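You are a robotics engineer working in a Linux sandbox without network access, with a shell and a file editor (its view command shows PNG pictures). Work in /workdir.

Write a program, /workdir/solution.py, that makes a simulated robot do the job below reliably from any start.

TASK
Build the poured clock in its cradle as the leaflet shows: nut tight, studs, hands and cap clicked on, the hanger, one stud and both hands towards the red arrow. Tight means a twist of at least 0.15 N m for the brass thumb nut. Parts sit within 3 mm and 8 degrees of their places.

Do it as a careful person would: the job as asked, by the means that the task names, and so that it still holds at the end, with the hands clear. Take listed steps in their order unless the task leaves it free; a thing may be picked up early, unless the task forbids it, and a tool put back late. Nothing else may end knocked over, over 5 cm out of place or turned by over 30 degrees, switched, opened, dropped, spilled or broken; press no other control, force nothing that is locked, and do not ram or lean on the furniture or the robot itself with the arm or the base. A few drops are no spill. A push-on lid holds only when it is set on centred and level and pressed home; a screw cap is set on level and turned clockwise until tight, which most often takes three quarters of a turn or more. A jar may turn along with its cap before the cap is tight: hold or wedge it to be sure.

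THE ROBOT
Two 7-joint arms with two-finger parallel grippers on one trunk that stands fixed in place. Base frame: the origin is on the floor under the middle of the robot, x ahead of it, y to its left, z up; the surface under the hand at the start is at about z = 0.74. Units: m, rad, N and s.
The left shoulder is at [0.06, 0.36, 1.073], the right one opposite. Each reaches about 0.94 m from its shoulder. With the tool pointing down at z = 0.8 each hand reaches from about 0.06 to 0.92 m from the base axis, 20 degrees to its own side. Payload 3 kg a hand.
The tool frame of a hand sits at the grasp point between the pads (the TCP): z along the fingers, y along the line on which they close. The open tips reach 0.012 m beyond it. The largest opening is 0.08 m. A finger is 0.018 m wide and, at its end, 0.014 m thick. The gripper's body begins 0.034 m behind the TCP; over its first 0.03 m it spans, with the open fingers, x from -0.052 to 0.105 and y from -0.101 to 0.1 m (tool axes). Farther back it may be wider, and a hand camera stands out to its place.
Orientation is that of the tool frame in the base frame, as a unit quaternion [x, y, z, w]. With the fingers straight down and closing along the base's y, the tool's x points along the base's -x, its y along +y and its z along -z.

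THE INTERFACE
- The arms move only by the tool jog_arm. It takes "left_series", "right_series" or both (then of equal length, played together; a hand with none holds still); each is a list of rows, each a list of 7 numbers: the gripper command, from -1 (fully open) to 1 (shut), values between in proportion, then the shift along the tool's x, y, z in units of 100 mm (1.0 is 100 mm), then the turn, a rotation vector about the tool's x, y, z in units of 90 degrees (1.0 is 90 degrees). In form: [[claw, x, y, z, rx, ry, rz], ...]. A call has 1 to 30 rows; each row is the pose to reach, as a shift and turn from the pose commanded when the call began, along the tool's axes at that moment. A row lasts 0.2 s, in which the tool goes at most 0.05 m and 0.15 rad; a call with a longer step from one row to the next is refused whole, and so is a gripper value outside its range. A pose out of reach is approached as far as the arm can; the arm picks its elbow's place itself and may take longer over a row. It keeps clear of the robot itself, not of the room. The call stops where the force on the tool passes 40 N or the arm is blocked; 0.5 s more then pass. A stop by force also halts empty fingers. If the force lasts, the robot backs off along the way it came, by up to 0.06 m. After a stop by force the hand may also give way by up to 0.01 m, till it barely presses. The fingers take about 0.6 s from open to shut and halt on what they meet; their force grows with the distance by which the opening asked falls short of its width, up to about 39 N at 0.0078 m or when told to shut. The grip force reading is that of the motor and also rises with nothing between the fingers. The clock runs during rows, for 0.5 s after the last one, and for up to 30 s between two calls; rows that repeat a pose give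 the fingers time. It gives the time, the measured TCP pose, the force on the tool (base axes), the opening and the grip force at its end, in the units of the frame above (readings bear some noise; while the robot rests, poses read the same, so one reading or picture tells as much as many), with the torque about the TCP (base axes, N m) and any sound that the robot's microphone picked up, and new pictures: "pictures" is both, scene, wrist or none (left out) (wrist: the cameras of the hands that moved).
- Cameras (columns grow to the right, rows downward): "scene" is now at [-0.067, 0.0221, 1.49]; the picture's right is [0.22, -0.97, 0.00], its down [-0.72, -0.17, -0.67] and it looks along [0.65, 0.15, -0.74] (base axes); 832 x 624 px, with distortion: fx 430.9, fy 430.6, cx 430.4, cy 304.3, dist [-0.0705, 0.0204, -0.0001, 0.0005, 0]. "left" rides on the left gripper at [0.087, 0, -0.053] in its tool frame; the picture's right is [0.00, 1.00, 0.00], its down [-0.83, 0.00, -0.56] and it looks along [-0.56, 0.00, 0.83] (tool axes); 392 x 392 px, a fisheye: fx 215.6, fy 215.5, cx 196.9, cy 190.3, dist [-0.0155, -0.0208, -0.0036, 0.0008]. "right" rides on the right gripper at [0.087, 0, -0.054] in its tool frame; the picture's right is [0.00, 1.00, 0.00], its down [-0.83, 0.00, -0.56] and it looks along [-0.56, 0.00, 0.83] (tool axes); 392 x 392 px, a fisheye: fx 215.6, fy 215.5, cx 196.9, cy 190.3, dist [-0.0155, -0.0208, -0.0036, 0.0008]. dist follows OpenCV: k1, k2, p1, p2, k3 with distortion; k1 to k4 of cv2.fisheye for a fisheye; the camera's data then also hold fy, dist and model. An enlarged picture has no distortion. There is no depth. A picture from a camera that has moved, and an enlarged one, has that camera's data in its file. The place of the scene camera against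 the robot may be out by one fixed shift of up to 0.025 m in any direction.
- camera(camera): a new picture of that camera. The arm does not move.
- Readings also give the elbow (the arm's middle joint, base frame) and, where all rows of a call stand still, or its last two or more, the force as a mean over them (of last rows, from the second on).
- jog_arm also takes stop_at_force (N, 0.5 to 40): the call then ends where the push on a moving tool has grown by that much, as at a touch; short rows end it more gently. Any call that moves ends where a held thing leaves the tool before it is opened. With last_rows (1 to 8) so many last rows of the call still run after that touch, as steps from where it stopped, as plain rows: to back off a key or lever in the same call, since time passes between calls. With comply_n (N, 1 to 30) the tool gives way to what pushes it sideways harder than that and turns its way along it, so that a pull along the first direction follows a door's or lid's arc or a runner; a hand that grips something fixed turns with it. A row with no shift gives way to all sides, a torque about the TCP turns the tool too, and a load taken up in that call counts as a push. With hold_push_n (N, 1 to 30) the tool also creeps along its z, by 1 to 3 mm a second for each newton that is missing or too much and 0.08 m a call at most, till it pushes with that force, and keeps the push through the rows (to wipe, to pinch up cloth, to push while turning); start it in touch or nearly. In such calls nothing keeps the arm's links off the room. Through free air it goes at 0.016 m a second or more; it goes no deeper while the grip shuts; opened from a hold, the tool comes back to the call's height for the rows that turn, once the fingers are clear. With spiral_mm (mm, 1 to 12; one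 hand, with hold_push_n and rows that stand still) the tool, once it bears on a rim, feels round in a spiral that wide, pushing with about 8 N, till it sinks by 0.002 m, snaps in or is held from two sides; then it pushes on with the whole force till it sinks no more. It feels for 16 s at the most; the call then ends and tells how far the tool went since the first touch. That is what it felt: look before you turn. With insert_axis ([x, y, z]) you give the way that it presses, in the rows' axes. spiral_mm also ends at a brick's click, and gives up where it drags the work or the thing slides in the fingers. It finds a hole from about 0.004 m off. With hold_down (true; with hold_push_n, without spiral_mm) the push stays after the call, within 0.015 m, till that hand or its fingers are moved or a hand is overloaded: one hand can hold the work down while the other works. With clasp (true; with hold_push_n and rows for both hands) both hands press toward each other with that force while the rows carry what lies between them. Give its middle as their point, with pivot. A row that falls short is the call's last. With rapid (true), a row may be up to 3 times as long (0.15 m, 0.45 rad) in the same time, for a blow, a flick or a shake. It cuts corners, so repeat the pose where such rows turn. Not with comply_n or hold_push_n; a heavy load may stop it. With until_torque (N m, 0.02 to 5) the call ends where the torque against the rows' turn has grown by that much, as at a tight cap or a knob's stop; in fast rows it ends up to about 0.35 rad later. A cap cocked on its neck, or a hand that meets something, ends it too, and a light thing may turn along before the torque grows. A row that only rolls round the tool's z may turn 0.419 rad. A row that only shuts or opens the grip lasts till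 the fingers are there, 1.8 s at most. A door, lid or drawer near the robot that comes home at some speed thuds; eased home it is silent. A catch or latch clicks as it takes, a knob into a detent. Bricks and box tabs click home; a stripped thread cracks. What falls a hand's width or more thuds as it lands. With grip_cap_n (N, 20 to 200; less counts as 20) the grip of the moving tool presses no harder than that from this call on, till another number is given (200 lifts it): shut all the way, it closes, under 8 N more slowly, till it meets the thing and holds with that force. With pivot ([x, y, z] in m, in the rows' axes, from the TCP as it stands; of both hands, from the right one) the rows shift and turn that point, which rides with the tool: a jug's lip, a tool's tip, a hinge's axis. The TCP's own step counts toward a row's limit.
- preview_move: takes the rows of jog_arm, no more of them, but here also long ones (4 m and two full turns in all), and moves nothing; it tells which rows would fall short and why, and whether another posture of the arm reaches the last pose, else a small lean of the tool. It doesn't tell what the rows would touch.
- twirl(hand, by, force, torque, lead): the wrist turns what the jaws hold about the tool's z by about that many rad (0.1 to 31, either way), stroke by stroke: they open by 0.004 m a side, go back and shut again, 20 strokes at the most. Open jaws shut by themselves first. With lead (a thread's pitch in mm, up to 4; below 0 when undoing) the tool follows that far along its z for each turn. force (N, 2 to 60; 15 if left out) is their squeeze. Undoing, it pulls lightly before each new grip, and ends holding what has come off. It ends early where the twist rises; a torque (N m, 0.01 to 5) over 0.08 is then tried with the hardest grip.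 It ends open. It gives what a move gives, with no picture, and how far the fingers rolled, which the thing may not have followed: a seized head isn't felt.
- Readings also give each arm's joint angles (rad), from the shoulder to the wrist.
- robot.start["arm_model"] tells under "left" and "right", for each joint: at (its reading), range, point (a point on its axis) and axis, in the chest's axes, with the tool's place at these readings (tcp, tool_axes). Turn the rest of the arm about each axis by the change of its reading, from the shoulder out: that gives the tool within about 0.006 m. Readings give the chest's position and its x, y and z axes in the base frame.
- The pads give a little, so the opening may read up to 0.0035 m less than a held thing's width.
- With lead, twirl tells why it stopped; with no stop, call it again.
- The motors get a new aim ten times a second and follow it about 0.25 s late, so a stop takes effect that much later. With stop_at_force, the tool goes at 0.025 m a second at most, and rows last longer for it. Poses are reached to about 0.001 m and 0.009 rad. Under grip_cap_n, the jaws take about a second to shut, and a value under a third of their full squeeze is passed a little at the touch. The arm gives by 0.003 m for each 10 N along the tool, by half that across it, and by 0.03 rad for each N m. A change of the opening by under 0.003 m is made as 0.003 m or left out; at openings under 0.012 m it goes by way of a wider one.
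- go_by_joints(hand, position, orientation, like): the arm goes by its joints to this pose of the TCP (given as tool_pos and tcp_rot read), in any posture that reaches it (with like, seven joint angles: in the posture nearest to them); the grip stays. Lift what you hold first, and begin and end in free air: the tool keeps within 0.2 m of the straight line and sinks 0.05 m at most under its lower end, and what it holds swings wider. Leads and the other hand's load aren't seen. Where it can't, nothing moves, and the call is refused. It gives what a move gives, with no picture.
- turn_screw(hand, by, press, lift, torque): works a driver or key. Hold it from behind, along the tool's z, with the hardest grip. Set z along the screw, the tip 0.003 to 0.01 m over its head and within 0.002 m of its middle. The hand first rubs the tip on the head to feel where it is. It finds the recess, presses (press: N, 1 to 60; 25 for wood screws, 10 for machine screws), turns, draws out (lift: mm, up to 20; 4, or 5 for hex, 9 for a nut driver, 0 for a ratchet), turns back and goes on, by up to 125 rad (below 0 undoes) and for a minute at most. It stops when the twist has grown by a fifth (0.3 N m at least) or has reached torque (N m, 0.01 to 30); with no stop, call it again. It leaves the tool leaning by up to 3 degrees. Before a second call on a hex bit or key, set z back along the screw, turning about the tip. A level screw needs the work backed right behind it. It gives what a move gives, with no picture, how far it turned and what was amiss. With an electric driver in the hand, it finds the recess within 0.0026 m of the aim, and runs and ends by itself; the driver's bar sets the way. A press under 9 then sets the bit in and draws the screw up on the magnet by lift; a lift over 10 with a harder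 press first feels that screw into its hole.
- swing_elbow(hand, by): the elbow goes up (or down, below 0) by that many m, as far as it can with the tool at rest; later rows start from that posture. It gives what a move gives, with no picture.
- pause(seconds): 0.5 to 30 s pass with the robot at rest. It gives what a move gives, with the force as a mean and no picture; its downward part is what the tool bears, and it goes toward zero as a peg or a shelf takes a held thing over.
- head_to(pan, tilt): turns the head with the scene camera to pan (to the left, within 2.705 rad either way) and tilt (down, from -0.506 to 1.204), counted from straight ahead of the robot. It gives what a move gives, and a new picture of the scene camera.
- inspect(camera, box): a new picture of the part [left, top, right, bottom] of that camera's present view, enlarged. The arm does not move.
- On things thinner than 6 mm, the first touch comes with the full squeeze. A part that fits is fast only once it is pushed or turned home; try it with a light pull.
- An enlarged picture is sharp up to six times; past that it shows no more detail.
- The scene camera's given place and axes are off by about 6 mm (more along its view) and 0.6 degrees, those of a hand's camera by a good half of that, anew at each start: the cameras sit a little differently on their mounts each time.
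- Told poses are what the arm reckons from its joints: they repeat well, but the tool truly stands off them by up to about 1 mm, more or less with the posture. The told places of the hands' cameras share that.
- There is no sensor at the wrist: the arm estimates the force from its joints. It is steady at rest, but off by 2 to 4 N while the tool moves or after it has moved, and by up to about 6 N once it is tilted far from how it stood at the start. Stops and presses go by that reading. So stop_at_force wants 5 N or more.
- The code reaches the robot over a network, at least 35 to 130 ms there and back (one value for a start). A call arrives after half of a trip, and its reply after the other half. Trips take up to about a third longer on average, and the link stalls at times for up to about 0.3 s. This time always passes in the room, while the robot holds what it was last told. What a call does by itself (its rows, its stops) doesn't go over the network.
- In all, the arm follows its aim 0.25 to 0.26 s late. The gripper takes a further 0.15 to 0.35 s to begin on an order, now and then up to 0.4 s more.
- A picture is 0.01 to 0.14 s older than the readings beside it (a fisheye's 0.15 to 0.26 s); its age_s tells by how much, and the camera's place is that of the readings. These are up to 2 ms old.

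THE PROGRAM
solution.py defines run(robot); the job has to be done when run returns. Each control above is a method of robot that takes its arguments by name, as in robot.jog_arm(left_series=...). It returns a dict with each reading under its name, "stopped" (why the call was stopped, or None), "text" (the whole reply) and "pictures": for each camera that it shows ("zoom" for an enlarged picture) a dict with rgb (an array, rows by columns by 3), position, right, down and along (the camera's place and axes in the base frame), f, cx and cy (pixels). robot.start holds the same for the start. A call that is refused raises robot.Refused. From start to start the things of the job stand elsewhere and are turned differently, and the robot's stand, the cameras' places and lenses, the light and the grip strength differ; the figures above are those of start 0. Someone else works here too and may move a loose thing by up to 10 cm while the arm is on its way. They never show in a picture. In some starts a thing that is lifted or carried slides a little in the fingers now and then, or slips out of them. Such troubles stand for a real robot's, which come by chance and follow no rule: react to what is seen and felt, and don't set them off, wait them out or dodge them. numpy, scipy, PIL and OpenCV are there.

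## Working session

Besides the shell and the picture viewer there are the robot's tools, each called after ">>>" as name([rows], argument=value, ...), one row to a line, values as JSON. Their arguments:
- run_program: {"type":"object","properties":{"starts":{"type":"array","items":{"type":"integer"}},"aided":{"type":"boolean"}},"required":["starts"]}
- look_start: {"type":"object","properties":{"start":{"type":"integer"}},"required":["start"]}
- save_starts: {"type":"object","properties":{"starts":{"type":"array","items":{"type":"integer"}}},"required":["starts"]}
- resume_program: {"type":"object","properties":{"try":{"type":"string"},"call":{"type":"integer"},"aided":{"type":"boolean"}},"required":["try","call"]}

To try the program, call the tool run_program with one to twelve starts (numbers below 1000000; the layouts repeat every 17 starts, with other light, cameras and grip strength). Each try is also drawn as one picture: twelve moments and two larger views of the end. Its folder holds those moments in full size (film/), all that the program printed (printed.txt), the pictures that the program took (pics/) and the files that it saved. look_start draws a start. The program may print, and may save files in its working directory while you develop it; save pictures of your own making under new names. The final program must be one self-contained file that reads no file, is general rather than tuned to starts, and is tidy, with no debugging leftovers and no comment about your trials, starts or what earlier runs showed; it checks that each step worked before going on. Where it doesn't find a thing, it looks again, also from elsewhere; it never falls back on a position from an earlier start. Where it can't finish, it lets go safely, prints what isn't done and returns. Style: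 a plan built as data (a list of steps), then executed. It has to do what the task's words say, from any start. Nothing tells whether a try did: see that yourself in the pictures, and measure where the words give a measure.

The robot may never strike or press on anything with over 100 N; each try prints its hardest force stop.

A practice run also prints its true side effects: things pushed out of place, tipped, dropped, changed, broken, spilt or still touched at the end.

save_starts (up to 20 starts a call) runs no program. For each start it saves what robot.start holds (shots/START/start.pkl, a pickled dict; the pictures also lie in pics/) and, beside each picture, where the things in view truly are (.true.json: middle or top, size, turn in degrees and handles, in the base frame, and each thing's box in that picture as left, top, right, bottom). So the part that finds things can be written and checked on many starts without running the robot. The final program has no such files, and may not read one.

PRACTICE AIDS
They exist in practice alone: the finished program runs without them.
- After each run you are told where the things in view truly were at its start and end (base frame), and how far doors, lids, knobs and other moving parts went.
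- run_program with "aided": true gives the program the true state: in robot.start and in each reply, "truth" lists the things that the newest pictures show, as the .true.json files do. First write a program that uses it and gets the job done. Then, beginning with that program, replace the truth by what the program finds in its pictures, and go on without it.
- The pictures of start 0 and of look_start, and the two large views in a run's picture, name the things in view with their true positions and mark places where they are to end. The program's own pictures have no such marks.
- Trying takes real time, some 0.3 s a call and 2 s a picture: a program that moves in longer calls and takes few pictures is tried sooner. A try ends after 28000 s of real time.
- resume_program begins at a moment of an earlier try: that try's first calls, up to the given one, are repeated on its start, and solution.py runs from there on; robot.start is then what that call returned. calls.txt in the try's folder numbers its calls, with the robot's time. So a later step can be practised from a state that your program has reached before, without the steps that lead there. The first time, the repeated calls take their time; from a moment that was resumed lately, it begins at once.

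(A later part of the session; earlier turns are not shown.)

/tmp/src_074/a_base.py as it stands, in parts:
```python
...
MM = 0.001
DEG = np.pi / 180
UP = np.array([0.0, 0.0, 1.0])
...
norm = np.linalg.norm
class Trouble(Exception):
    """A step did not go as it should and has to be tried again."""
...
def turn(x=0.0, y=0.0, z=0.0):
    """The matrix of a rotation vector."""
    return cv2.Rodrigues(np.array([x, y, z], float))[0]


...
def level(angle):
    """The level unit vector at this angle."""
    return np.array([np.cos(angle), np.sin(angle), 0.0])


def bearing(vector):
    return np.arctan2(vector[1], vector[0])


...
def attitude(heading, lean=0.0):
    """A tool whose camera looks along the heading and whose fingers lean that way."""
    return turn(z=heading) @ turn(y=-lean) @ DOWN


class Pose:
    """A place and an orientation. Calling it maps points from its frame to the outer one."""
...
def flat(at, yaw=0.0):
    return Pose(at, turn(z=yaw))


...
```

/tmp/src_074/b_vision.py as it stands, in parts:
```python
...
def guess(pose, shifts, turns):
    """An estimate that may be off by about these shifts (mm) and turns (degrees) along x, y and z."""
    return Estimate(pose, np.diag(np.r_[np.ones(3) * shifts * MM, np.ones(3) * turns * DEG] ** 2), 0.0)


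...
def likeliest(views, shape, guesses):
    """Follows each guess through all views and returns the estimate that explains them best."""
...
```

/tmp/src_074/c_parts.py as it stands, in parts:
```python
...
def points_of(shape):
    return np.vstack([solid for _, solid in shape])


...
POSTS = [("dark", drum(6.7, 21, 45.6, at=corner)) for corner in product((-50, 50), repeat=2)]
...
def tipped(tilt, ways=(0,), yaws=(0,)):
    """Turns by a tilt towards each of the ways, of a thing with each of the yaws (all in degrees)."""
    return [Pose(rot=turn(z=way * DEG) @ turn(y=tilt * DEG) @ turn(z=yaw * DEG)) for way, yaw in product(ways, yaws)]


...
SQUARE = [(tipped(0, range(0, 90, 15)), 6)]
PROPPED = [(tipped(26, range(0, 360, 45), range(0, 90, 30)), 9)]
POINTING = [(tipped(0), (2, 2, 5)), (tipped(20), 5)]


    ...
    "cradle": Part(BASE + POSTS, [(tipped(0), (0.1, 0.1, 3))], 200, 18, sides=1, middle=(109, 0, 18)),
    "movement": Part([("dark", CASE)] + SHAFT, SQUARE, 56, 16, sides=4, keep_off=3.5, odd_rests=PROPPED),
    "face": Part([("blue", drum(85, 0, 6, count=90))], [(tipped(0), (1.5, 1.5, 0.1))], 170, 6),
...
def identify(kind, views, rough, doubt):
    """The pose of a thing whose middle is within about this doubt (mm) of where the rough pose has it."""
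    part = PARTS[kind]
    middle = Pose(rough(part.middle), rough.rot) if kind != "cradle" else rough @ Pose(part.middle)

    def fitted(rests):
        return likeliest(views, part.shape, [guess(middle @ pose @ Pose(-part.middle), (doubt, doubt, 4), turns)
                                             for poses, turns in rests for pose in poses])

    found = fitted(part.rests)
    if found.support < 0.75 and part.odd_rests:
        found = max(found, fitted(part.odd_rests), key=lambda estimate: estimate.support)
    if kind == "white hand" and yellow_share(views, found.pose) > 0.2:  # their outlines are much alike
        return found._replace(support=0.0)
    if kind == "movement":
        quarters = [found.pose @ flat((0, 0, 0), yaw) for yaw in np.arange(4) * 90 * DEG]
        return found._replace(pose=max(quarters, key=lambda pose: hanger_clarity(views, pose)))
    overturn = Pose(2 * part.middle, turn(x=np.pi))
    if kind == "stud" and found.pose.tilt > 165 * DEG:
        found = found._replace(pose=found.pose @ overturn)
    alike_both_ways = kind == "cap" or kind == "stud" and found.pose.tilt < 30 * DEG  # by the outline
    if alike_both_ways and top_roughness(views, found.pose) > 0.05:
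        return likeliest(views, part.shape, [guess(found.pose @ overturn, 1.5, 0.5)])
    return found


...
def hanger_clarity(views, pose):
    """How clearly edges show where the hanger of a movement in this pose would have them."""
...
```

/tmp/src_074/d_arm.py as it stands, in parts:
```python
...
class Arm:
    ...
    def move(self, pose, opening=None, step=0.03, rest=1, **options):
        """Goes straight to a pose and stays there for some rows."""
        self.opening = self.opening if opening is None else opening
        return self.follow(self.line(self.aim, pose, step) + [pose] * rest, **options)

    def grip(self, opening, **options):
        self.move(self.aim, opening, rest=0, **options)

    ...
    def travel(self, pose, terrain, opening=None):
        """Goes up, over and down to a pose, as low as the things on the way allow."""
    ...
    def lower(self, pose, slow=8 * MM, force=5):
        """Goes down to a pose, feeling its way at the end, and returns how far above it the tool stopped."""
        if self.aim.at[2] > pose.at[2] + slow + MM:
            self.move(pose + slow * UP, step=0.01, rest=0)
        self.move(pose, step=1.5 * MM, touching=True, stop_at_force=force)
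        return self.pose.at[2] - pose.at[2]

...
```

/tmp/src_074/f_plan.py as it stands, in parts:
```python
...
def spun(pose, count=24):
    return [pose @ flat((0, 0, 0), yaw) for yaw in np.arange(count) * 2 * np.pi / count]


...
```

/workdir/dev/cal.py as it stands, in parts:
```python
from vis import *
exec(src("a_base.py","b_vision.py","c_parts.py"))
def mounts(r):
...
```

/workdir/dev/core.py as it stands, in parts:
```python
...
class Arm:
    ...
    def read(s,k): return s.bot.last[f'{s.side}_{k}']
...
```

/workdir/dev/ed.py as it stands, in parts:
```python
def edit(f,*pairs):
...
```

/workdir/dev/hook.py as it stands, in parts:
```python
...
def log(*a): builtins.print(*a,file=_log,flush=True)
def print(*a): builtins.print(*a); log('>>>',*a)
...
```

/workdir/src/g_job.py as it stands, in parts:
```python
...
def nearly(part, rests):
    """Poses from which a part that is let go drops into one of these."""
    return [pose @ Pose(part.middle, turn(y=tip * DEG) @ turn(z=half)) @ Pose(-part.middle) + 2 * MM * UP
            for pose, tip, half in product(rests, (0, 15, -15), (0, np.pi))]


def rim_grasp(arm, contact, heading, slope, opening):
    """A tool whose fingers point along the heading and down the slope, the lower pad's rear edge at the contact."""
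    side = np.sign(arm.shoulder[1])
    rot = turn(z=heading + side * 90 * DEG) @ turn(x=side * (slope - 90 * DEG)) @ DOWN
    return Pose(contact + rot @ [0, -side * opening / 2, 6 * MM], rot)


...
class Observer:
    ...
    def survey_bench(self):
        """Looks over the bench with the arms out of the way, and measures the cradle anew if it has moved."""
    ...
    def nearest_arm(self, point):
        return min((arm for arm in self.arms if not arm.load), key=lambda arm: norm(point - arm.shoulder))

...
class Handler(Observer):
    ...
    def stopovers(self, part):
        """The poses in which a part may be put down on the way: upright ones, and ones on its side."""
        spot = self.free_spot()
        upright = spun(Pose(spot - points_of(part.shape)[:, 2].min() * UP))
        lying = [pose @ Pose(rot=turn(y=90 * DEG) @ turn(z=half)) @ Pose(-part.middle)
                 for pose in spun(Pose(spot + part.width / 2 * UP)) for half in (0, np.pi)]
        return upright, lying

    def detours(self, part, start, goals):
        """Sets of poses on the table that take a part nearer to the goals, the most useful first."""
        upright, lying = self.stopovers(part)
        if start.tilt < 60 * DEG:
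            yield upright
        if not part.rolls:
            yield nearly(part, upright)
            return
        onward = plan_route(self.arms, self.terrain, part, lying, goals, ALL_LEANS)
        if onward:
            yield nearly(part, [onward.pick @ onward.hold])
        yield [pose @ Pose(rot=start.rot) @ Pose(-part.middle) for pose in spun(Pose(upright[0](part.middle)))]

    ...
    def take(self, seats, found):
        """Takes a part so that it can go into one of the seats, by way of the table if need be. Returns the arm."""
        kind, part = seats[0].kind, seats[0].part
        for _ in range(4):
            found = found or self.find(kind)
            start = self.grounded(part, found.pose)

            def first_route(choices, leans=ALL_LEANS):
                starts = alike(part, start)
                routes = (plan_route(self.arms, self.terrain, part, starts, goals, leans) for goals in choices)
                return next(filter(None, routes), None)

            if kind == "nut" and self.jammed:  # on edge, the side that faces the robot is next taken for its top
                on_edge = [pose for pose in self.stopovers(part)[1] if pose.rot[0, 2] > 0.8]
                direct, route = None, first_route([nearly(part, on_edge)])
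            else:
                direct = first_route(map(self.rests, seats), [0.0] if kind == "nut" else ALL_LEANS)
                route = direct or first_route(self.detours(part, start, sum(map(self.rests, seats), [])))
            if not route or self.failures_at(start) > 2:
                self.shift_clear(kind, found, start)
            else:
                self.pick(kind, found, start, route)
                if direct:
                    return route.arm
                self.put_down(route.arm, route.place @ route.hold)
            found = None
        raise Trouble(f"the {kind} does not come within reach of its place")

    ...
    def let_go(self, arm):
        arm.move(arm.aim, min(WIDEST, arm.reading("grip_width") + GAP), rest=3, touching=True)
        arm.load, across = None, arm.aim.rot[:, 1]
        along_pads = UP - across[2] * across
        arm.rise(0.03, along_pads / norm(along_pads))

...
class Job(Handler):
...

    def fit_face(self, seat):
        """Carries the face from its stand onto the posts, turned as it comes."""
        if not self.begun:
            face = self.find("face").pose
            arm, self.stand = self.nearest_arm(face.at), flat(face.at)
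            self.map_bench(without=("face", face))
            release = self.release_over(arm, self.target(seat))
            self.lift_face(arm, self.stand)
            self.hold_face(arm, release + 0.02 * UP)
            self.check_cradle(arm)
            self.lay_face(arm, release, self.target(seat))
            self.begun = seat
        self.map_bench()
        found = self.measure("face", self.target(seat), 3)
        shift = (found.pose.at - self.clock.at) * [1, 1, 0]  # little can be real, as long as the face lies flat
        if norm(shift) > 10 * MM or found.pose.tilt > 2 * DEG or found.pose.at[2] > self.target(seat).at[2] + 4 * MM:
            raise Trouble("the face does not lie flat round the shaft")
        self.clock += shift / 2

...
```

```bash
cd /workdir; ls runs/076_start406; cat > dev/t51.py <<'E'
import re,glob,numpy as np
rows=[];n=0;far=[]
for d in sorted(glob.glob('/workdir/runs/0[4-9]*')):
    try: s=open(d+'/log.txt').read()
    except: continue
    if '=== step 0' not in s or '=== step 9' not in s and '406' not in d: continue
    n+=1
    c=[np.array(list(map(float,m[:3]))) for m in re.findall(r'cradle\[(\d+), (-?\d+), \d+\]y(-?\d+)',s)]
    if not c: continue
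    def shaft(c): return c[:2]-15*np.array([np.cos(np.radians(c[2])),np.sin(np.radians(c[2]))])
    R=lambda p:min(np.hypot(p[0]-60,p[1]-y) for y in (360,-360))
    far.append(round(R(shaft(c[0]))))
    for a,b in zip(c,c[1:]):
        if np.hypot(*(a-b)[:2])>15:
            i=s.index(f'cradle[{int(b[0])}, {int(b[1])},'); step=re.findall(r'=== step (\d+)',s[:i])[-1]
            print(d[14:],'step',step,(b-a),round(np.hypot(*(a-b)[:2])),'R',round(R(shaft(a))),round(R(shaft(b))))
print(n,sorted(set(far)))
E
python3 dev/t51.py
```

```text
calls.txt
film
film.png
log.txt
obs
pics
printed.txt
solution.py
state0.pkl
state1.pkl
state2.pkl
state3.pkl
046_start1 step 1 [-72. -14.   8.] 73 R 610 550
050_start123 step 8 [ 20. -17.   6.] 26 R 723 748
076_start406 step 1 [57. 23.  0.] 61 R 746 808
128 [610, 628, 630, 641, 681, 682, 684, 702, 704, 710, 718, 723, 742, 746, 753, 770]
```

```bash
cd /workdir; cat src/e_survey.py | sed -n 1,130p; cat dev/x_mdrop.py
```

```text
# ---------------------------------------------------------------- the bench from afar

BOARD = TABLE + 9 * MM
BENCH = np.dstack([*np.mgrid[310:1050, -660:700] * MM, np.full((740, 1360), BOARD)])  # a map with cells of 1 mm


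def cells(points):
    """The rows and columns of the map for these points."""
    index = np.clip(np.rint((points[..., :2] - BENCH[0, 0, :2]) / MM), 0, np.array(BENCH.shape[:2]) - 1).astype(int)
    return index[..., 0], index[..., 1]


def opened(mask, size):
    return cv2.morphologyEx(mask.astype(np.uint8), cv2.MORPH_OPEN, np.ones((size, size), np.uint8)) > 0


def closed(mask, size):
    return ~opened(~mask, size)


def grown(values, size):
    return cv2.dilate(values * np.float32(1), np.ones((size, size), np.uint8)).astype(values.dtype)


def hull(places):
    """The mask of the convex hull of these cells, given as rows and columns."""
    outline = cv2.convexHull(np.int32(places[:, ::-1]))
    return cv2.fillConvexPoly(np.zeros(BENCH.shape[:2], np.uint8), outline, 1) > 0


def hulls(mask, least):
    """The convex hulls of those patches of a mask that cover at least this many cells."""
    contours, _ = cv2.findContours(mask.astype(np.uint8), cv2.RETR_EXTERNAL, cv2.CHAIN_APPROX_SIMPLE)
    filled = np.zeros(mask.shape, np.uint8)
    for contour in contours:
        if cv2.contourArea(contour) >= least:
            cv2.fillConvexPoly(filled, cv2.convexHull(contour), 1)
    return filled > 0


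def spots(mask, radius):
    """The middles of the patches of a mask that are about this large or larger, the fullest first."""
    smooth = cv2.blur(cv2.blur(mask.astype(np.float32), (radius * 3 // 2 | 1,) * 2), (radius * 3 // 2 | 1,) * 2)
    tops = (smooth > 0.55) & (smooth >= grown(smooth, 3 * radius | 1) - 0.02)
    middles = np.rint(cv2.connectedComponentsWithStats(tops.astype(np.uint8))[3][1:]).astype(int)
    return [BENCH[row, column] for column, row in sorted(middles, key=lambda middle: -smooth[middle[1], middle[0]])]


def share(mask, points):
    return mask[cells(points)].mean()


class Terrain:
    """The height of whatever stands on each cell of the bench."""

    def __init__(self, heights, solids=()):
        self.heights, self.widened = heights.astype(np.float32), {}
        for solid in solids:
            self.heights = np.maximum(self.heights, hull(np.transpose(cells(solid))) * np.float32(solid[:, 2].max()))

    def clearance(self, points, margin):
        """How far the points stay above everything that is within the margin (mm) of them."""
        if margin not in self.widened:
            self.widened[margin] = grown(self.heights, 2 * margin + 1)
        return (points[..., 2] - self.widened[margin][cells(points)]).min(-1)


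class Survey:
    """Where things lie, roughly, from views that one camera took from one place."""

    def __init__(self, views):
        self.eye = views[0].camera.at
        rgb = np.fmax.reduce([view.sample(BENCH) for view in views])
        warmth = rgb[..., 0] / rgb[..., 2]
        tint = np.nanpercentile(warmth[::4, ::4], 25)
        grey = abs(warmth / tint - 1) < 0.05
        glaring = rgb.min(2) > 232
        rgb /= np.median(rgb[grey][::16], axis=0)  # the table's own colour becomes 1
        white = glaring | (rgb.min(2) > 1.15) & (abs(warmth / tint - 1.17) < 0.12)
        leaflet = np.maximum.accumulate(hulls(closed(white, 7) & (BENCH[..., 0] > 0.7), 6000), axis=0)
        self.bench = hull(np.argwhere(hulls(opened(grey, 15), 20000))) & ~leaflet
        r, g, b = cv2.split(np.where(self.bench[..., None], rgb, 1))
        red, gold = g < 0.45 * r, closed((b < 0.5 * g) & (r > 0.85 * g), 5)
        yellow = gold & (g > 0.85) & (b < 0.36 * g)
        brown = opened((b < 0.55 * r) & ~gold & ~red, 7)
        base, neutral = hulls(brown, 12000), abs(b / r - 1) < 0.3
        black, dusky = (hulls(opened(neutral & (np.maximum(r, b) < shade), 15), 1500) for shade in (0.42, 0.52))
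        self.blue = hulls(closed(b > 1.2 * r, 5), 12000)
        boards = hulls(opened((b < 0.78 * r) & ~gold & ~red & ~base, 15), 6000)
        self.tops = np.where(hulls(closed(brown | self.blue, 9), 12000), 18, 9 * boards) * MM  # what bears a thing
        on_face = self.blue & ~grown(red, 5) & opened((b < 1.1 * r) | (b < 0.7 * g), 3)
        brass = closed(gold | on_face | (b < 0.65 * g) & (r > 0.85 * g) & (self.tops == 0), 7) & ~black
        self.ground = TABLE + np.maximum(9 * MM * self.standing(boards, -9 * MM), 1.6 * MM * leaflet.cumsum(0))
        self.ground[self.standing(brown & boards, 10 * MM)] = BOARD + 10 * MM
        self.things = {kind: [] for kind in PARTS}
        for spot in spots(self.blue, 75):
            self.add("face", spot, TABLE + 42 * MM)
        for spot in spots(black, 28) or spots(dusky, 28):
            self.add("movement", spot)
            if share(self.blue, drum(40, 0) + spot):  # it may lean on the face
                self.add("movement", spot, TABLE + 36 * MM)
        for spot in spots(closed(red, 5), 5):
            if self.blue[cells(spot)] or not any(self.add_cradle(board, spot) for board in spots(base, 90)):
                self.add("cap", spot)
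        for spot in spots(brass, 6):
            if share(yellow, drum(4, 0) + spot) < 0.5:
                large = share(brass, block(range(-12, 13), range(-12, 13), [0]) + spot) > 0.5
                self.add("nut" if large else "stud", spot)
        self.add_pointers("white hand", white | on_face & (b > 1.1))
        self.add_pointers("yellow hand", brass & grown(yellow, 7))
        if not self.things["yellow hand"]:
            self.add_pointers("yellow hand", brass & grown(yellow, 81))

    def lifted(self, spot, height):
        """Where a thing is that shows at this spot of the map, if it is at this height."""
        return self.eye + (spot - self.eye) * (self.eye[2] - height) / (self.eye[2] - BOARD)

    def standing(self, mask, rise):
        """The footprint of slabs that show as this mask and reach this far up or down from the map."""
        return mask & mask[cells(self.eye + (BENCH - self.eye) / (1 - rise / (self.eye[2] - BOARD)))]

    def add(self, kind, spot, height=None, yaw=0.0, over=None):
        """Notes a thing whose middle shows at a spot. It is borne by what shows there, or at another spot.

        What shows just beyond the face may be on its rim or behind it, and is noted in both places.
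        """
        part, heights = PARTS[kind], [height]
        if height is None:
@patch(_Job,'carry_out')
def _(old,self,step):
    i=[s is step for s in PLAN].index(True); D['todrop']=NDROP*(i==1); D['job']=self
    D.setdefault('rng',np.random.default_rng(int(1e4*sum(D['start']['left_tool_pos']))+SEED))
    return old(self,step)
@patch(Arm,'follow')
def _(old,self,poses,openings=None,touching=False,**k):
    if self.load and D.get('todrop') and sys._getframe(2).f_code.co_name=='travel' and sys._getframe(3).f_code.co_name=='sight' and len(poses)>8:
        j=D['job']; face=j.head.survey.things['face'][0].at
        nearf=[n for n,p in enumerate(poses[:-4]) if norm((p.at-face)[:2])<0.115]
        nearc=[n for n,p in enumerate(poses[:-4]) if 0.02<norm((p.at-j.clock.at)[:2])<0.14]
        c=nearf if nearf and D['rng'].random()<0.8 else nearc or [2]
        D['todrop']-=1; n=int(D['rng'].choice(c)); kind=self.load
        self.load=None
        old(self,poses[:n+1]+[poses[n]]*4,[self.opening]*(n+1)+[0.075]*4,True); self.take_measured(); D['dropped']=1; D['kind']=kind
        log(f"   DROP {kind} at {ts(self.pose)}")
        raise Trouble(f"the {kind} was dropped")
    return old(self,poses,openings,touching,**k)
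SEED=3; NDROP=1
```

```bash
cd /workdir/dev; python3 - <<'E'
from ed import edit
edit('c_parts.py',
('''PROPPED = [(tipped(26, range(0, 360, 45), range(0, 90, 30)), 9)]
''','''PROPPED = [(tipped(26, range(0, 360, 45), range(0, 90, 30)), 9)]
TOPPLED = [(tipped(tilt, range(0, 360, 30)), 9) for tilt in (90, 131)]
'''),
('''keep_off=3.5, odd_rests=PROPPED),''','''keep_off=3.5, odd_rests=PROPPED + TOPPLED),'''),
('''    if kind == "movement":
        quarters = [found.pose @ flat((0, 0, 0), yaw) for yaw in np.arange(4) * 90 * DEG]
        return found._replace(pose=max(quarters, key=lambda pose: hanger_clarity(views, pose)))
    overturn = Pose(2 * part.middle, turn(x=np.pi))
''','''    overturn = Pose(2 * part.middle, turn(x=np.pi))
    if kind == "movement":
        if found.support < 0.75:  # the case is the same either way up
            overturned = likeliest(views, part.shape, [guess(found.pose @ overturn, 1.5, 2)])
            found = max(found, overturned, key=lambda estimate: estimate.support)
        quarters = [found.pose @ flat((0, 0, 0), yaw) for yaw in np.arange(4) * 90 * DEG]
        return found._replace(pose=max(quarters, key=lambda pose: hanger_clarity(views, pose)))
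'''))
edit('g_job.py',
('''def rim_grasp(''','''def on_edge(part, rests, tilt):
    """Poses in which a flat part stands on an edge, tilted by this angle from one of these."""
    tilts = [Pose(part.middle, turn(y=tilt)) @ side @ Pose(-part.middle) for side in spun(Pose(), part.sides)]
    return [pose @ Pose(-tilted(points_of(part.shape))[:, 2].min() * UP) @ tilted
            for pose, tilted in product(rests, tilts)]


def rim_grasp('''),
('''            yield nearly(part, upright)
            return
''','''            yield nearly(part, upright)
            yield from (on_edge(part, upright, tilt * DEG) for tilt in (35, 55, 90, 125) if tilt * DEG < start.tilt)
            return
'''),
('''                on_edge = [pose for pose in self.stopovers(part)[1] if pose.rot[0, 2] > 0.8]
                direct, route = None, first_route([nearly(part, on_edge)])
''','''                facing = [pose for pose in self.stopovers(part)[1] if pose.rot[0, 2] > 0.8]
                direct, route = None, first_route([nearly(part, facing)])
'''),
('''CREEP =''','''WORKING_REACH = 0.77  # from a shoulder to the shaft, for turning the nut with the tool upright
CREEP ='''),
('''    def fit_face(self, seat):
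        """Carries the face from its stand onto the posts, turned as it comes."""
        if not self.begun:
''','''    def draw_cradle_in(self):
        """Pulls the cradle a little nearer by one of its posts, if it has been put too far off."""
        for _ in range(3):
            self.survey_bench()
            arm = self.nearest_arm(self.clock.at)
            excess = norm((self.clock.at - arm.shoulder)[:2]) - WORKING_REACH
            if excess < 0.01:
                return
            post = min((self.clock(solid.mean(0)) for _, solid in POSTS), key=lambda post: norm(post - arm.shoulder))
            heading = bearing(self.clock.at - post)
            tool = Pose(post + 7 * MM * UP, attitude(heading))
            arm.travel(tool + 0.03 * UP, self.terrain, 0.035)
            if arm.lower(tool, slow=0.03) > 2 * MM:
                raise Trouble("something is in the way at the post")
            arm.grip(0, touching=True)
            arm.move(tool + -min(1.2 * excess, 0.045) * level(heading), step=3 * MM, touching=True, stop_at_force=20)
            self.let_go(arm)
        raise Trouble("the cradle does not come within reach")

    def fit_face(self, seat):
        """Carries the face from its stand onto the posts, turned as it comes."""
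        if not self.begun:
            self.draw_cradle_in()
'''))
E
cd ..; awk 'length>120' src/*.py; dev/mk 2 10 076_start400 1
```

```text
=== step 1 at call 17 real 31s: movement into the nest, hanger to the arrow
```

>>> resume_program(try="076_start400", call=41, aided=true)

```text
start 400: the program ran to its end; ended at 639 s after 216 calls; force stops 0; side effects: none; picture: runs/077_start400/film.png
truly, at the start (base frame, m): clock cradle middle [0.697, -0.055, 0.763], turned 77.0 degrees; black clock movement middle [0.531, 0.182, 0.773], turned 7.0 degrees; poured clock face middle [0.728, 0.261, 0.782], turned -89.0 degrees; brass thumb nut middle [0.527, -0.252, 0.753], turned -3.0 degrees; brass hour stud middle [0.692, -0.357, 0.756], turned -123.0 degrees; brass hour stud middle [0.683, -0.323, 0.756], turned 32.0 degrees; short yellow hand middle [0.627, -0.297, 0.759], turned -93.0 degrees; long white hand middle [0.633, -0.357, 0.759], turned -93.0 degrees; clock hand board middle [0.661, -0.364, 0.749], turned -93.0 degrees; clock face board middle [0.678, 0.261, 0.759], turned -89.0 degrees
truly, at the end (base frame, m): clock cradle middle [0.697, -0.055, 0.763], turned 77.0 degrees; black clock movement middle [0.704, -0.057, 0.794], turned 77.0 degrees; poured clock face middle [0.713, -0.06, 0.789], turned -105.0 degrees; brass thumb nut middle [0.527, -0.252, 0.753], turned -3.0 degrees; brass hour stud middle [0.692, -0.357, 0.756], turned -123.0 degrees; brass hour stud middle [0.754, -0.221, 0.746], turned -38.0 degrees; brass hour stud middle [0.683, -0.323, 0.756], turned 32.0 degrees; short yellow hand middle [0.627, -0.297, 0.759], turned -93.0 degrees; long white hand middle [0.633, -0.357, 0.759], turned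 -93.0 degrees; clock hand board middle [0.661, -0.364, 0.749], turned -93.0 degrees
movement into the nest, hanger to the arrow: something is in the way at the movement
movement into the nest, hanger to the arrow: something is in the way at the movement
movement into the nest, hanger to the arrow: something is in the way at the movement
movement into the nest, hanger to the arrow: the right arm fell short
movement into the nest, hanger to the arrow: the right arm fell short
The clock is built.
```

```bash
cd /workdir; W=190 dev/lg 077_start400 1 1 | head -120
```

```text
=== step 1 at call 17 real 58s: movement into the nest, hanger to the arrow
 survey cra:[713 -58] mov:[586 72] fac:[728 270] nut:[528 -259] stu:[749 -226],[681 -330],[689 -365],[736 -377] yel:[603 -303] whi:[604 -365] cap:[745 -345]
 obs0 fitted<identify s0.36 [581.9 68.2 732.6] y15.9 t9.9 d[-3.9 -3.9 -7.4] || movement[586, 52, 763]y106t131 cradle[697, -55, 763]y167t0
 obs2 fitted<identify s0.76 [579.5 74.7 771.4] y106.1 t131.5 d[-2.9 2.6 30.6] || movement[586, 52, 763]y106t131 cradle[697, -55, 763]y167t0
 route 0.0s none
 route 2.3s none
 route 2.0s right cost 9.31 mid [-6,0,11.7] pick [584.2 58.1 773.8] hd 106 ln -32 rl 0 place [468.1 0,772.1] hd 0 ln 65 rl 0
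 obs4 spot<sight s0.66 [580.6 74.2 772.1] y-73.8 t131.0 d[1.1 0.5 0.6] || movement[586, 52, 763]y106t131 cradle[697, -55, 763]y167t0
 obs5 spot<sight s0.68 [579.7 73.9 771.9] y-73.9 t131.0 d[0.9 0.3 0.2] || movement[586, 52, 763]y106t131 cradle[697, -55, 763]y167t0
34 138s lower<close_on r [584.2 57.5 781.5] hd 106 ln -32 rl 0 F[1,0,-3] w65.9 
35 140s lower<close_on r [585.2 57.5 776.4] hd 106 ln -32 rl 0 F[0,0,-1] w65.9 TOUCH
>>> movement into the nest, hanger to the arrow: something is in the way at the movement
 survey cra:[714 -58] mov:[587 72] fac:[730 269] nut:[529 -258] stu:[748 -226],[689 -364],[735 -377],[680 -329] yel:[603 -302] whi:[603 -364] cap:[744 -344]
 obs6 fitted<identify s0.32 [580.4 64.5 738,] y15.2 t14.2 d[-6.5 -7.6 -2,] || movement[586, 52, 763]y106t131 cradle[697, -55, 763]y167t0
 obs8 fitted<identify s0.69 [579.3 74.6 770.7] y105.7 t130.6 d[-4.1 2.5 29.9] || movement[586, 52, 763]y106t131 cradle[697, -55, 763]y167t0
 obs10 ident s0.61 [582.3 63.1 760.8] y105.9 t49.3 d[0.2 0.2 0.5] || movement[586, 52, 763]y106t131 cradle[697, -55, 763]y167t0
 route 0.0s none
 route 2.3s none
 route 1.9s none
 route 1.2s right cost 4.34 mid [-2,0,7.5] pick [582,64.9 773.2] hd 106 ln -16 rl 0 place [465.3 1.4 772.2] hd 15 ln 60 rl 0
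 obs12 spot<sight s0.72 [579.5 74.3 772.1] y-74.6 t130.8 d[0.2 0.2 1.4] || movement[586, 52, 763]y106t131 cradle[697, -55, 763]y167t0
 obs13 spot<sight s0.61 [579.6 74.2 771.7] y-74.3 t130.9 d[0.2 0.1 0.3] || movement[586, 52, 763]y106t131 cradle[697, -55, 763]y167t0
55 197s lower<close_on r [582.8 64.7 781.1] hd 106 ln -16 rl 0 F[-1,0,-2] w65.9 
56 199s lower<close_on r [583,64.7 776.2] hd 106 ln -16 rl 0 F[1,-1,-2] w65.9 TOUCH
>>> movement into the nest, hanger to the arrow: something is in the way at the movement
 survey cra:[714 -58] mov:[588 72] fac:[730 269] nut:[528 -258] stu:[748 -226],[688 -364],[735 -376],[680 -329] yel:[603 -302] whi:[603 -364] cap:[744 -344]
 obs14 fitted<identify s0.43 [581.3 64.5 747.6] y14.6 t3.1 d[-6.5 -7.6 7.6] || movement[586, 52, 763]y106t131 cradle[697, -55, 763]y167t0
 obs16 fitted<identify s0.67 [579.6 74.9 771.2] y105.7 t130.8 d[-4.7 2.8 30.3] || movement[586, 52, 763]y106t131 cradle[697, -55, 763]y167t0
 obs18 ident s0.62 [582.9 63.7 761.1] y105.7 t49.1 d[0.1 0.4 0.4] || movement[586, 52, 763]y106t131 cradle[697, -55, 763]y167t0
 route 0.0s none
 route 2.4s none
 route 2.1s none
 route 1.2s right cost 4.29 mid [-2,0,7.5] pick [582.4 65.3 773.3] hd 106 ln -16 rl 0 place [465.3 1.4 772.2] hd 15 ln 60 rl 0
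 obs20 spot<sight s0.73 [580.5 74.2 772.3] y-74.0 t130.7 d[0.9 0.8 1.1] || movement[586, 52, 763]y106t131 cradle[697, -55, 763]y167t0
 obs21 spot<sight s0.65 [579.8 73.9 771.7] y-74.0 t130.9 d[0.7 0.3 0.6] || movement[586, 52, 763]y106t131 cradle[697, -55, 763]y167t0
77 260s lower<close_on r [582.3 63.8 781.3] hd 106 ln -16 rl 0 F[0,-2,-1] w65.9 
78 262s lower<close_on r [582.9 64.7 775.9] hd 106 ln -16 rl 0 F[0,-1,-1] w65.9 TOUCH
>>> movement into the nest, hanger to the arrow: something is in the way at the movement
 survey cra:[714 -58] mov:[588 72] fac:[730 269] nut:[528 -258] stu:[748 -226],[689 -364],[735 -376],[680 -329] yel:[603 -302] whi:[603 -364] cap:[744 -344]
 obs22 fitted<identify s0.40 [582.9 65.4 739.5] y16.9 t0.8 d[-5,-6.7 0.5] || movement[586, 52, 763]y106t131 cradle[697, -55, 763]y167t0
 obs24 fitted<identify s0.60 [580.7 75.1 765.4] y106.0 t131.4 d[-3.7 3,24.6] || movement[586, 52, 763]y106t131 cradle[697, -55, 763]y167t0
 obs26 ident s0.69 [583.4 63.1 760.1] y106.1 t47.9 d[0.6 0.5 5.2] || movement[586, 52, 763]y106t131 cradle[697, -55, 763]y167t0
 route 0.2s right cost 2.08 mid [4,0,9.6] pick [579.7 76.6 772,] hd 106 ln 28 rl 0 place [713.4 -57.8 788.4] hd -14 ln -20 rl 0
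 obs28 spot<sight s0.56 [584.1 63.8 760.4] y-73.9 t48.1 d[0.7 0.7 0.3] || movement[586, 52, 763]y106t131 cradle[697, -55, 763]y167t0
 obs29 spot<sight s0.61 [583.2 63.1 761.4] y-74.1 t48.2 d[-1,0.8 0.9] || movement[586, 52, 763]y106t131 cradle[697, -55, 763]y167t0
98 315s lower<close_on r [579.7 76.3 781.4] hd 106 ln 28 rl 0 F[0,-2,-1] w65.9 
99 317s lower<close_on r [579.2 76.4 772.8] hd 106 ln 28 rl 0 F[0,0,-2] w65.9 
 obs30 see_load<spot s0.44 [6.7 0,16.2] y0.0 t159.1 d[0,0,0.5]
 obs31 see_load<spot s0.44 [6.6 0,16.2] y0.0 t158.5 d[0.1 0,0.5]
 obs32 spot<sight s0.90 [712,-58.4 769.7] y166.4 t0.0 d[0.9 0.6 0.3] || cradle[697, -55, 763]y167t0 movement[707, -73, 794]y66t179
>>> movement into the nest, hanger to the arrow: the right arm fell short
 survey cra:[714 -57] fac:[730 268] nut:[529 -258] stu:[748 -226],[688 -364],[735 -376],[680 -329] yel:[603 -302] whi:[603 -364] cap:[743 -344]
 obs33 see_load<spot s0.42 [6.6 0,14.4] y0.0 t157.8 d[0.1 0,-1.7]
 obs34 see_load<spot s0.43 [6.1 0,14.2] y0.1 t157.7 d[0.6 0,-2,]
 obs35 spot<sight s0.90 [711.9 -58.3 769.7] y166.4 t0.0 d[-1,0.5 0.3] || cradle[697, -55, 763]y167t0 movement[706, -74, 794]y66t179
>>> movement into the nest, hanger to the arrow: the right arm fell short
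117 360s lower<set_aside r [460.9 0.8 804.7] hd 45 ln -22 rl 0 F[1,1,-6] w55.4 
118 364s lower<set_aside r [460.4 1.1 786.3] hd 45 ln -22 rl 0 F[0,-1,-1] w55.4 stopped in row 15 (right hand): the force on the tool change 
 survey cra:[714 -57] mov:[438 -25] fac:[730 269] nut:[529 -258] stu:[748 -226],[688 -364],[735 -376],[680 -329] yel:[603 -302] whi:[603 -364] cap:[744 -344]
 obs36 fitted<identify s0.20 [711.5 -59.5 771,] y-102.9 t12.3 d[-1.4 -1.7 1,] || cradle[697, -55, 763]y167t0 stud[754, -221, 746]y52t90
 obs38 fitted<identify s0.20 [713.1 -59.1 768.6] y-102.0 t17.1 d[-3.2 0.5 -2.2] || cradle[697, -55, 763]y167t0 stud[754, -221, 746]y52t90
 obs40 ident s0.19 [712.4 -60.6 785.8] y-102.7 t167.3 d[0.4 2.1 0.8] || cradle[697, -55, 763]y167t0 stud[754, -221, 746]y52t90
 survey cra:[714 -57] mov:[438 -25] fac:[730 268] nut:[528 -258] stu:[748 -226],[688 -364],[735 -376],[680 -329] yel:[603 -302] whi:[603 -364] cap:[744 -344]
 obs42 fitted<identify s0.40 [437.7 -20.9 752.5] y44.7 t10.0 d[0,4.1 12.5] || movement[436, -21, 751]y45t136 nut[527, -252, 753]y87t0
 obs44 fitted<identify s0.79 [429.2 -28,774.5] y-134.9 t135.5 d[-5,-3,33.7] || movement[436, -21, 751]y45t136 nut[527, -252, 753]y87t0
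 route 0.0s none
 route 2.1s none
 route 1.5s left cost 5.79 mid [-4,0,4] pick [437.2 -20.1 769.3] hd -135 ln -41 rl 0 place [461.4 0.4 767.2] hd -15 ln 60 rl 0
 obs46 spot<sight s0.76 [428.8 -28.2 774.4] y-135.0 t136.1 d[0.3 0.2 0.1] || movement[436, -21, 751]y45t136 nut[527, -252, 753]y87t0
 obs47 spot<sight s0.85 [428.7 -28.1 774.3] y-135.2 t136.1 d[0.1 0.1 0,] || movement[436, -21, 751]y45t136 nut[527, -252, 753]y87t0
149 450s lower<close_on l [436.6 -20.4 777,] hd -135 ln -41 rl 0 F[0,0,-2] w65.9 
150 452s lower<close_on l [437.1 -19.8 768.7] hd -135 ln -41 rl 0 F[0,0,-1] w65.9 
 obs48 see_load<put_down s0.95 [-12.4 0,3.4] y-178.3 t85.1 d[0,0,0]
155 463s lower<put_down l [461.5 0.5 777.8] hd -15 ln 60 rl 0 F[0,0,6] w55.9 
156 464s lower<put_down l [461.7 0.5 775.8] hd -15 ln 60 rl 0 F[1,-1,-1] w55.9 TOUCH
 survey cra:[714 -58] mov:[459 0] fac:[728 266] nut:[530 -257] stu:[747 -223],[689 -361],[680 -326],[735 -373] yel:[604 -299] whi:[605 -361] cap:[744 -341]
 obs49 fitted<identify s0.93 [460.7 0.2 740.4] y-18.5 t0.5 d[2,0.2 0.4] || movement[452, 3, 764]y161t0 cradle[697, -55, 763]y167t0
 route 0.4s right cost 0.80 mid [0,0,8.2] pick [460.7 0.3 756.5] hd 72 ln 1 rl 0 place [712.9 -57.7 786.2] hd 76 ln 0 rl 0
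 obs51 spot<sight s0.84 [460.6 0.2 740.8] y161.4 t0.3 d[0.1 0.4 0.4] || movement[452, 3, 764]y161t0 cradle[697, -55, 763]y167t0
 obs52 spot<sight s0.87 [460.6 0.4 740.1] y161.4 t0.1 d[0,0.2 0.7] || movement[452, 3, 764]y161t0 cradle[697, -55, 763]y167t0
179 518s lower<close_on r [460.5 0.1 764.8] hd 72 ln 1 rl 0 F[-1,0,-1] w65.9 
180 520s lower<close_on r [460.3 0.2 756.6] hd 72 ln 1 rl 0 F[0,-1,-2] w65.9 
 obs53 see_load<spot s0.89 [0.3 0.1 16.6] y90.0 t179.0 d[0,0.1 0.2]
 obs54 spot<sight s0.90 [712,-58.2 770,] y166.5 t0.0 d[0.9 0.5 0.1] || cradle[697, -55, 763]y167t0 movement[713, -48, 820]y86t1
 obs55 see_load<spot s0.88 [0.3 0.1 16.7] y90.0 t179.6 d[0,0,0.1]
 obs56 spot<sight s0.88 [712,-58.4 770.3] y166.6 t0.0 d[0,0.1 0.3] || cradle[697, -55, 763]y167t0 movement[704, -55, 809]y166t1
187 532s insert<seat_part r [711.8 -58.1 797.9] hd 77 ln 0 rl 0 F[0,1,-2] w55.4 
188 535s lower<insert r [712.4 -57.8 786.5] hd 77 ln 1 rl 0 F[0,1,0] w55.4 
 obs57 fitted<identify s0.72 [712.4 -58,770.2] y-103.5 t0.4 d[0.4 0.3 0.2] || cradle[697, -55, 763]y167t0 movement[703, -56, 794]y167t0
 obs59 fitted<identify s0.72 [712.4 -58,770.2] y-103.4 t0.5 d[-3,1.2 0.6] || cradle[697, -55, 763]y167t0 movement[703, -56, 794]y167t0
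 obs61 ident s0.57 [712,-58.3 786.3] y-103.3 t179.0 d[0.3 0.3 0.1] || movement[703, -56, 794]y167t0 cradle[697, -55, 763]y167t0
=== step 2 at call 195 real 466s: face over the shaft
```

```bash
cd /workdir; cat dev/lib.py; sed -n 1,60p src/b_vision.py; sed -n 100,169p src/b_vision.py
```

```text
import sys,glob,pickle,os
sys.path.insert(0,'/workdir/dev')
exec(''.join(open(f).read() for f in sorted(glob.glob('/workdir/src/[a-z]_*.py'))))
np.set_printoptions(precision=2, suppress=True, linewidth=200)
from mont import mont
def rundir(s): return sorted(glob.glob('/workdir/runs/*'+s))[-1]
def load(run,i):
    vs,shape,gs=pickle.load(open(f'{rundir(run)}/obs/{i:03d}.pkl','rb')); views=[]
    for d in vs:
        v=View.__new__(View); v.camera=Pose(*d['cam']); v.focal=d['f']; v.middle=d['m']; v.maps={}
        v.rgb=d['rgb'].astype(np.float32); v.rgb[(d['rgb']==0).all(2)]=np.nan; views.append(v)
    return views,shape,[Estimate(Pose(a,r),c,0) for a,r,c in gs]
def ps(p): return f"{(p.at*1000).round(1)} yaw {p.yaw/DEG:.1f} tilt {p.tilt/DEG:.1f}"
def draw(view,shape,pose,tag='',margin=8,size=600,spacing=5):
    px=view.project(pose(points_of(shape))); m=margin*MM/view.pixel_size(pose.at)
    c=(px.min(0)+px.max(0))/2; h=np.ptp(px,axis=0).max()/2+m; k=size/(2*h)
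    M=np.array([[k,0,size/2-k*c[0]],[0,k,size/2-k*c[1]]])
    im=cv2.warpAffine(np.nan_to_num(view.rgb,nan=90).clip(0,255).astype(np.uint8),M,(size,size),flags=cv2.INTER_CUBIC)
    for p in view.project(view.outline(shape,pose,spacing).points):
        q=M@[*p,1]
        if abs(q).max()<3000: cv2.circle(im,tuple(q.round().astype(int).tolist()),1,(0,255,0),-1)
    cv2.putText(im,tag,(3,20),0,0.7,(255,0,255),2); return im
def tune(make,p0,cases,step=0.3,rounds=3):
    """cases: list of (views,guess). coordinate search on mean squared edge offsets"""
    def score(p):
        sh=make(*p); t=0
        for views,g in cases:
            e=g
            for v in views: e=observe(v,sh,e)
            for v in views:
                o=v.outline(sh,e.pose,2); off,cl,vis=v.edges(o,5); t+=(cl/(1+(off/1.0)**2)).sum()/(vis.sum()+5)
        return t/sum(len(c[0]) for c in cases)
    p=list(p0); best=score(p)
    for r in range(rounds):
        for i in range(len(p)):
            for sg in (1,-1):
                while True:
                    q=list(p); q[i]+=sg*step; s=score(q)
                    if s<=best: break
                    p,best=q,s
        step/=2
    return np.round(p,2),best


# ---------------------------------------------------------------- measuring in pictures

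CUES = {  # each is high on one kind of surface
    "brass": lambda r, g, b: np.maximum(1 - b / np.maximum(r, g), -0.1),
    "shiny brass": lambda r, g, b: np.maximum(CUES["brass"](r, g, b), (b - 195) / 80),  # it may mirror a lamp
    "yellow": lambda r, g, b: np.maximum(np.minimum(r, g) - b, 0) / 200,
    "red": lambda r, g, b: 1 - g / r,
    "white": lambda r, g, b: np.log(np.minimum(r, b)),
    "dark": lambda r, g, b: -0.5 * np.log(r + g + b),
    "blue": lambda r, g, b: np.minimum((b - r) / (b + r), 0.3),
    "hole": lambda r, g, b: -0.2 * np.log(np.maximum(b - 0.7 * r, 0) + 8),
}
Outline = namedtuple("Outline", "points normals cues")
Estimate = namedtuple("Estimate", "pose cov support")  # support: the share of the outline seen on edges


class View:
    """An enlarged picture and its camera."""

    def __init__(self, picture):
        self.camera = Pose(picture["position"], np.array([picture["right"], picture["down"], picture["along"]]).T)
        self.focal, self.middle = picture["f"], np.array([picture["cx"], picture["cy"]])
        self.rgb = cv2.GaussianBlur(picture["rgb"].astype(np.float32), (0, 0), 0.8) + 2
        self.maps = {}

    def project(self, points):
        local = (points - self.camera.at) @ self.camera.rot
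        return self.middle + self.focal * local[..., :2] / np.maximum(local[..., 2:], MM)

    def sample(self, points):
        """The colours at a grid of points, NaN where they are out of sight."""
        pixels = self.project(points).astype(np.float32)
        return cv2.remap(self.rgb, pixels, None, cv2.INTER_LINEAR, borderValue=(np.nan,) * 3)

    def pixel_size(self, point):
        return self.camera.inverse(point)[2] / self.focal

    def slopes(self, outline, pose):
        """How far each point of an outline moves outward (pixels) with the shifts and turns of the pose."""
        moves = (self.project(outline.points + 1e-5 * np.eye(3)[:, None]) - self.project(outline.points)) / 1e-5
        shifts = (moves * outline.normals).sum(2).T
        return np.hstack([shifts, np.cross(outline.points - pose.at, shifts)])

    def rim(self, solid):
        """The corners of a convex solid that make its silhouette, in order and closed."""
        order = cv2.convexHull(self.project(solid).astype(np.float32), returnPoints=False)[:, 0]
        return solid[np.r_[order, order[0]]]

    def blank(self, solids):
        """Rules out what these convex solids hide."""
        for solid in solids:
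            cv2.fillConvexPoly(self.rgb, self.project(self.rim(solid)).round().astype(np.int32), (np.nan,) * 3)
        self.maps = {}

    def outline(self, shape, pose, spacing=4):
        """Points along the edges of a shape: convex solids (or bare edges) with their cues, front ones last."""
        rims = [self.rim(pose(solid)) if len(solid) > 2 else pose(solid) for _, solid in shape]
        corners = [self.project(rim) for rim in rims]
        profile = self.contrast(outline, pixels, 1.5)
        visible = np.isfinite(profile[:, reach - 1:reach + 4]).all(1)
        profile = np.nan_to_num(profile)
        best = (profile * (1 - 0.6 * (offsets / (reach + 1)) ** 2))[:, 1:-1].argmax(1) + 1
        before, peak, after = (profile[np.arange(len(best)), best + step] for step in (-1, 0, 1))
        fraction = np.clip(0.5 * (after - before) / np.maximum(2 * peak - before - after, 1e-6), -1, 1)
        return offsets[best] + fraction, np.clip((peak - 0.02) / 0.06, 0, 1) * visible, visible


def guess(pose, shifts, turns):
    """An estimate that may be off by about these shifts (mm) and turns (degrees) along x, y and z."""
    return Estimate(pose, np.diag(np.r_[np.ones(3) * shifts * MM, np.ones(3) * turns * DEG] ** 2), 0.0)


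def widened(estimate, shifts):
    return estimate._replace(cov=estimate.cov + guess(None, shifts, 0).cov)


def nudged(pose, change):
    return Pose(pose.at + change[:3], turn(*change[3:]) @ pose.rot)


def search(view, shape, estimate):
    """Tries a grid of likely poses. Returns the one with the most contrast and the grid's step in pixels."""
    pose, root = estimate.pose, np.linalg.cholesky(estimate.cov)
    outline = view.outline(shape, pose, 6)
    if len(outline.points) < 6:
        raise Trouble("a thing is out of sight")
    _, sigmas, axes = np.linalg.svd(view.slopes(outline, pose) @ root, full_matrices=False)
    sigmas *= np.sqrt(2 / len(outline.points))
    step = 2
    while np.prod(2 * np.round(2.8 * sigmas / step) + 1) > 5000:
        step *= 1.1
    counts = np.round(2.8 * sigmas / step)
    grid = np.array(list(product(*(np.arange(-count, count + 1) for count in counts)))) * step / (sigmas + 1e-9)
    changes = grid @ axes @ root.T
    points = outline.points[:, None] + changes[:, :3] + np.cross(changes[:, 3:], outline.points[:, None] - pose.at)
    scores = np.clip(np.nan_to_num(view.contrast(outline, view.project(points), step)), -0.3, 0.3).sum(0)
    return nudged(pose, changes[(scores * (1 - 0.012 * (grid ** 2).sum(1))).argmax()]), step


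def observe(view, shape, estimate, blur=1.5):
    """Improves an estimate by pulling the outline of the shape onto the edges in a view.

    Blur makes a thing look larger or smaller all round, by about this many pixels. That swell is fitted too.
    """
    prior = estimate.cov + guess(None, 0.3, 0.05).cov
    pose, step = search(view, shape, estimate._replace(cov=prior))
    stiffness, swell = block_diag(np.linalg.inv(prior), blur ** -2), 0.0
    for reach in np.geomspace(max(2.5 * step, 1.5 * MM / view.pixel_size(pose.at)), 4, 7).round().astype(int):
        outline = view.outline(shape, pose)
        offsets, clear, visible = view.edges(outline, reach)
        slopes = np.c_[view.slopes(outline, pose), np.ones(len(offsets))]
        weights = clear / (1 + ((offsets - swell) / (0.4 * reach)) ** 2) ** 2 * 25 / (visible.sum() + 25)
        cov = np.linalg.inv(stiffness + slopes.T @ (weights[:, None] * slopes))
        back = np.r_[estimate.pose.at - pose.at, rotvec(estimate.pose.rot @ pose.rot.T), 0]
        *change, swell = cov @ (slopes.T @ (weights * offsets) + stiffness @ back)
        pose = nudged(pose, change)
    return Estimate(pose, cov[:6, :6], (clear / (1 + ((offsets - swell) / 1.5) ** 4)).sum() / (visible.sum() + 5))


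def likeliest(views, shape, guesses):
    """Follows each guess through all views and returns the estimate that explains them best."""
    results = []
    for first in guesses:
        steps = list(accumulate(views, lambda estimate, view: observe(view, shape, estimate), initial=first))[1:]
        moved = steps[-1].pose.at - first.pose.at
        support = np.mean([step.support for step in steps])
        results.append((support - 0.005 * moved[2] ** 2 / first.cov[2, 2], steps[-1]._replace(support=support)))
    return max(results, key=lambda result: result[0])[1]
```

```bash
cd /workdir; dev/ob 077_start400 "[2,3,24,25,26,27,44,45]" 4 380
```

```text
(no output)
```

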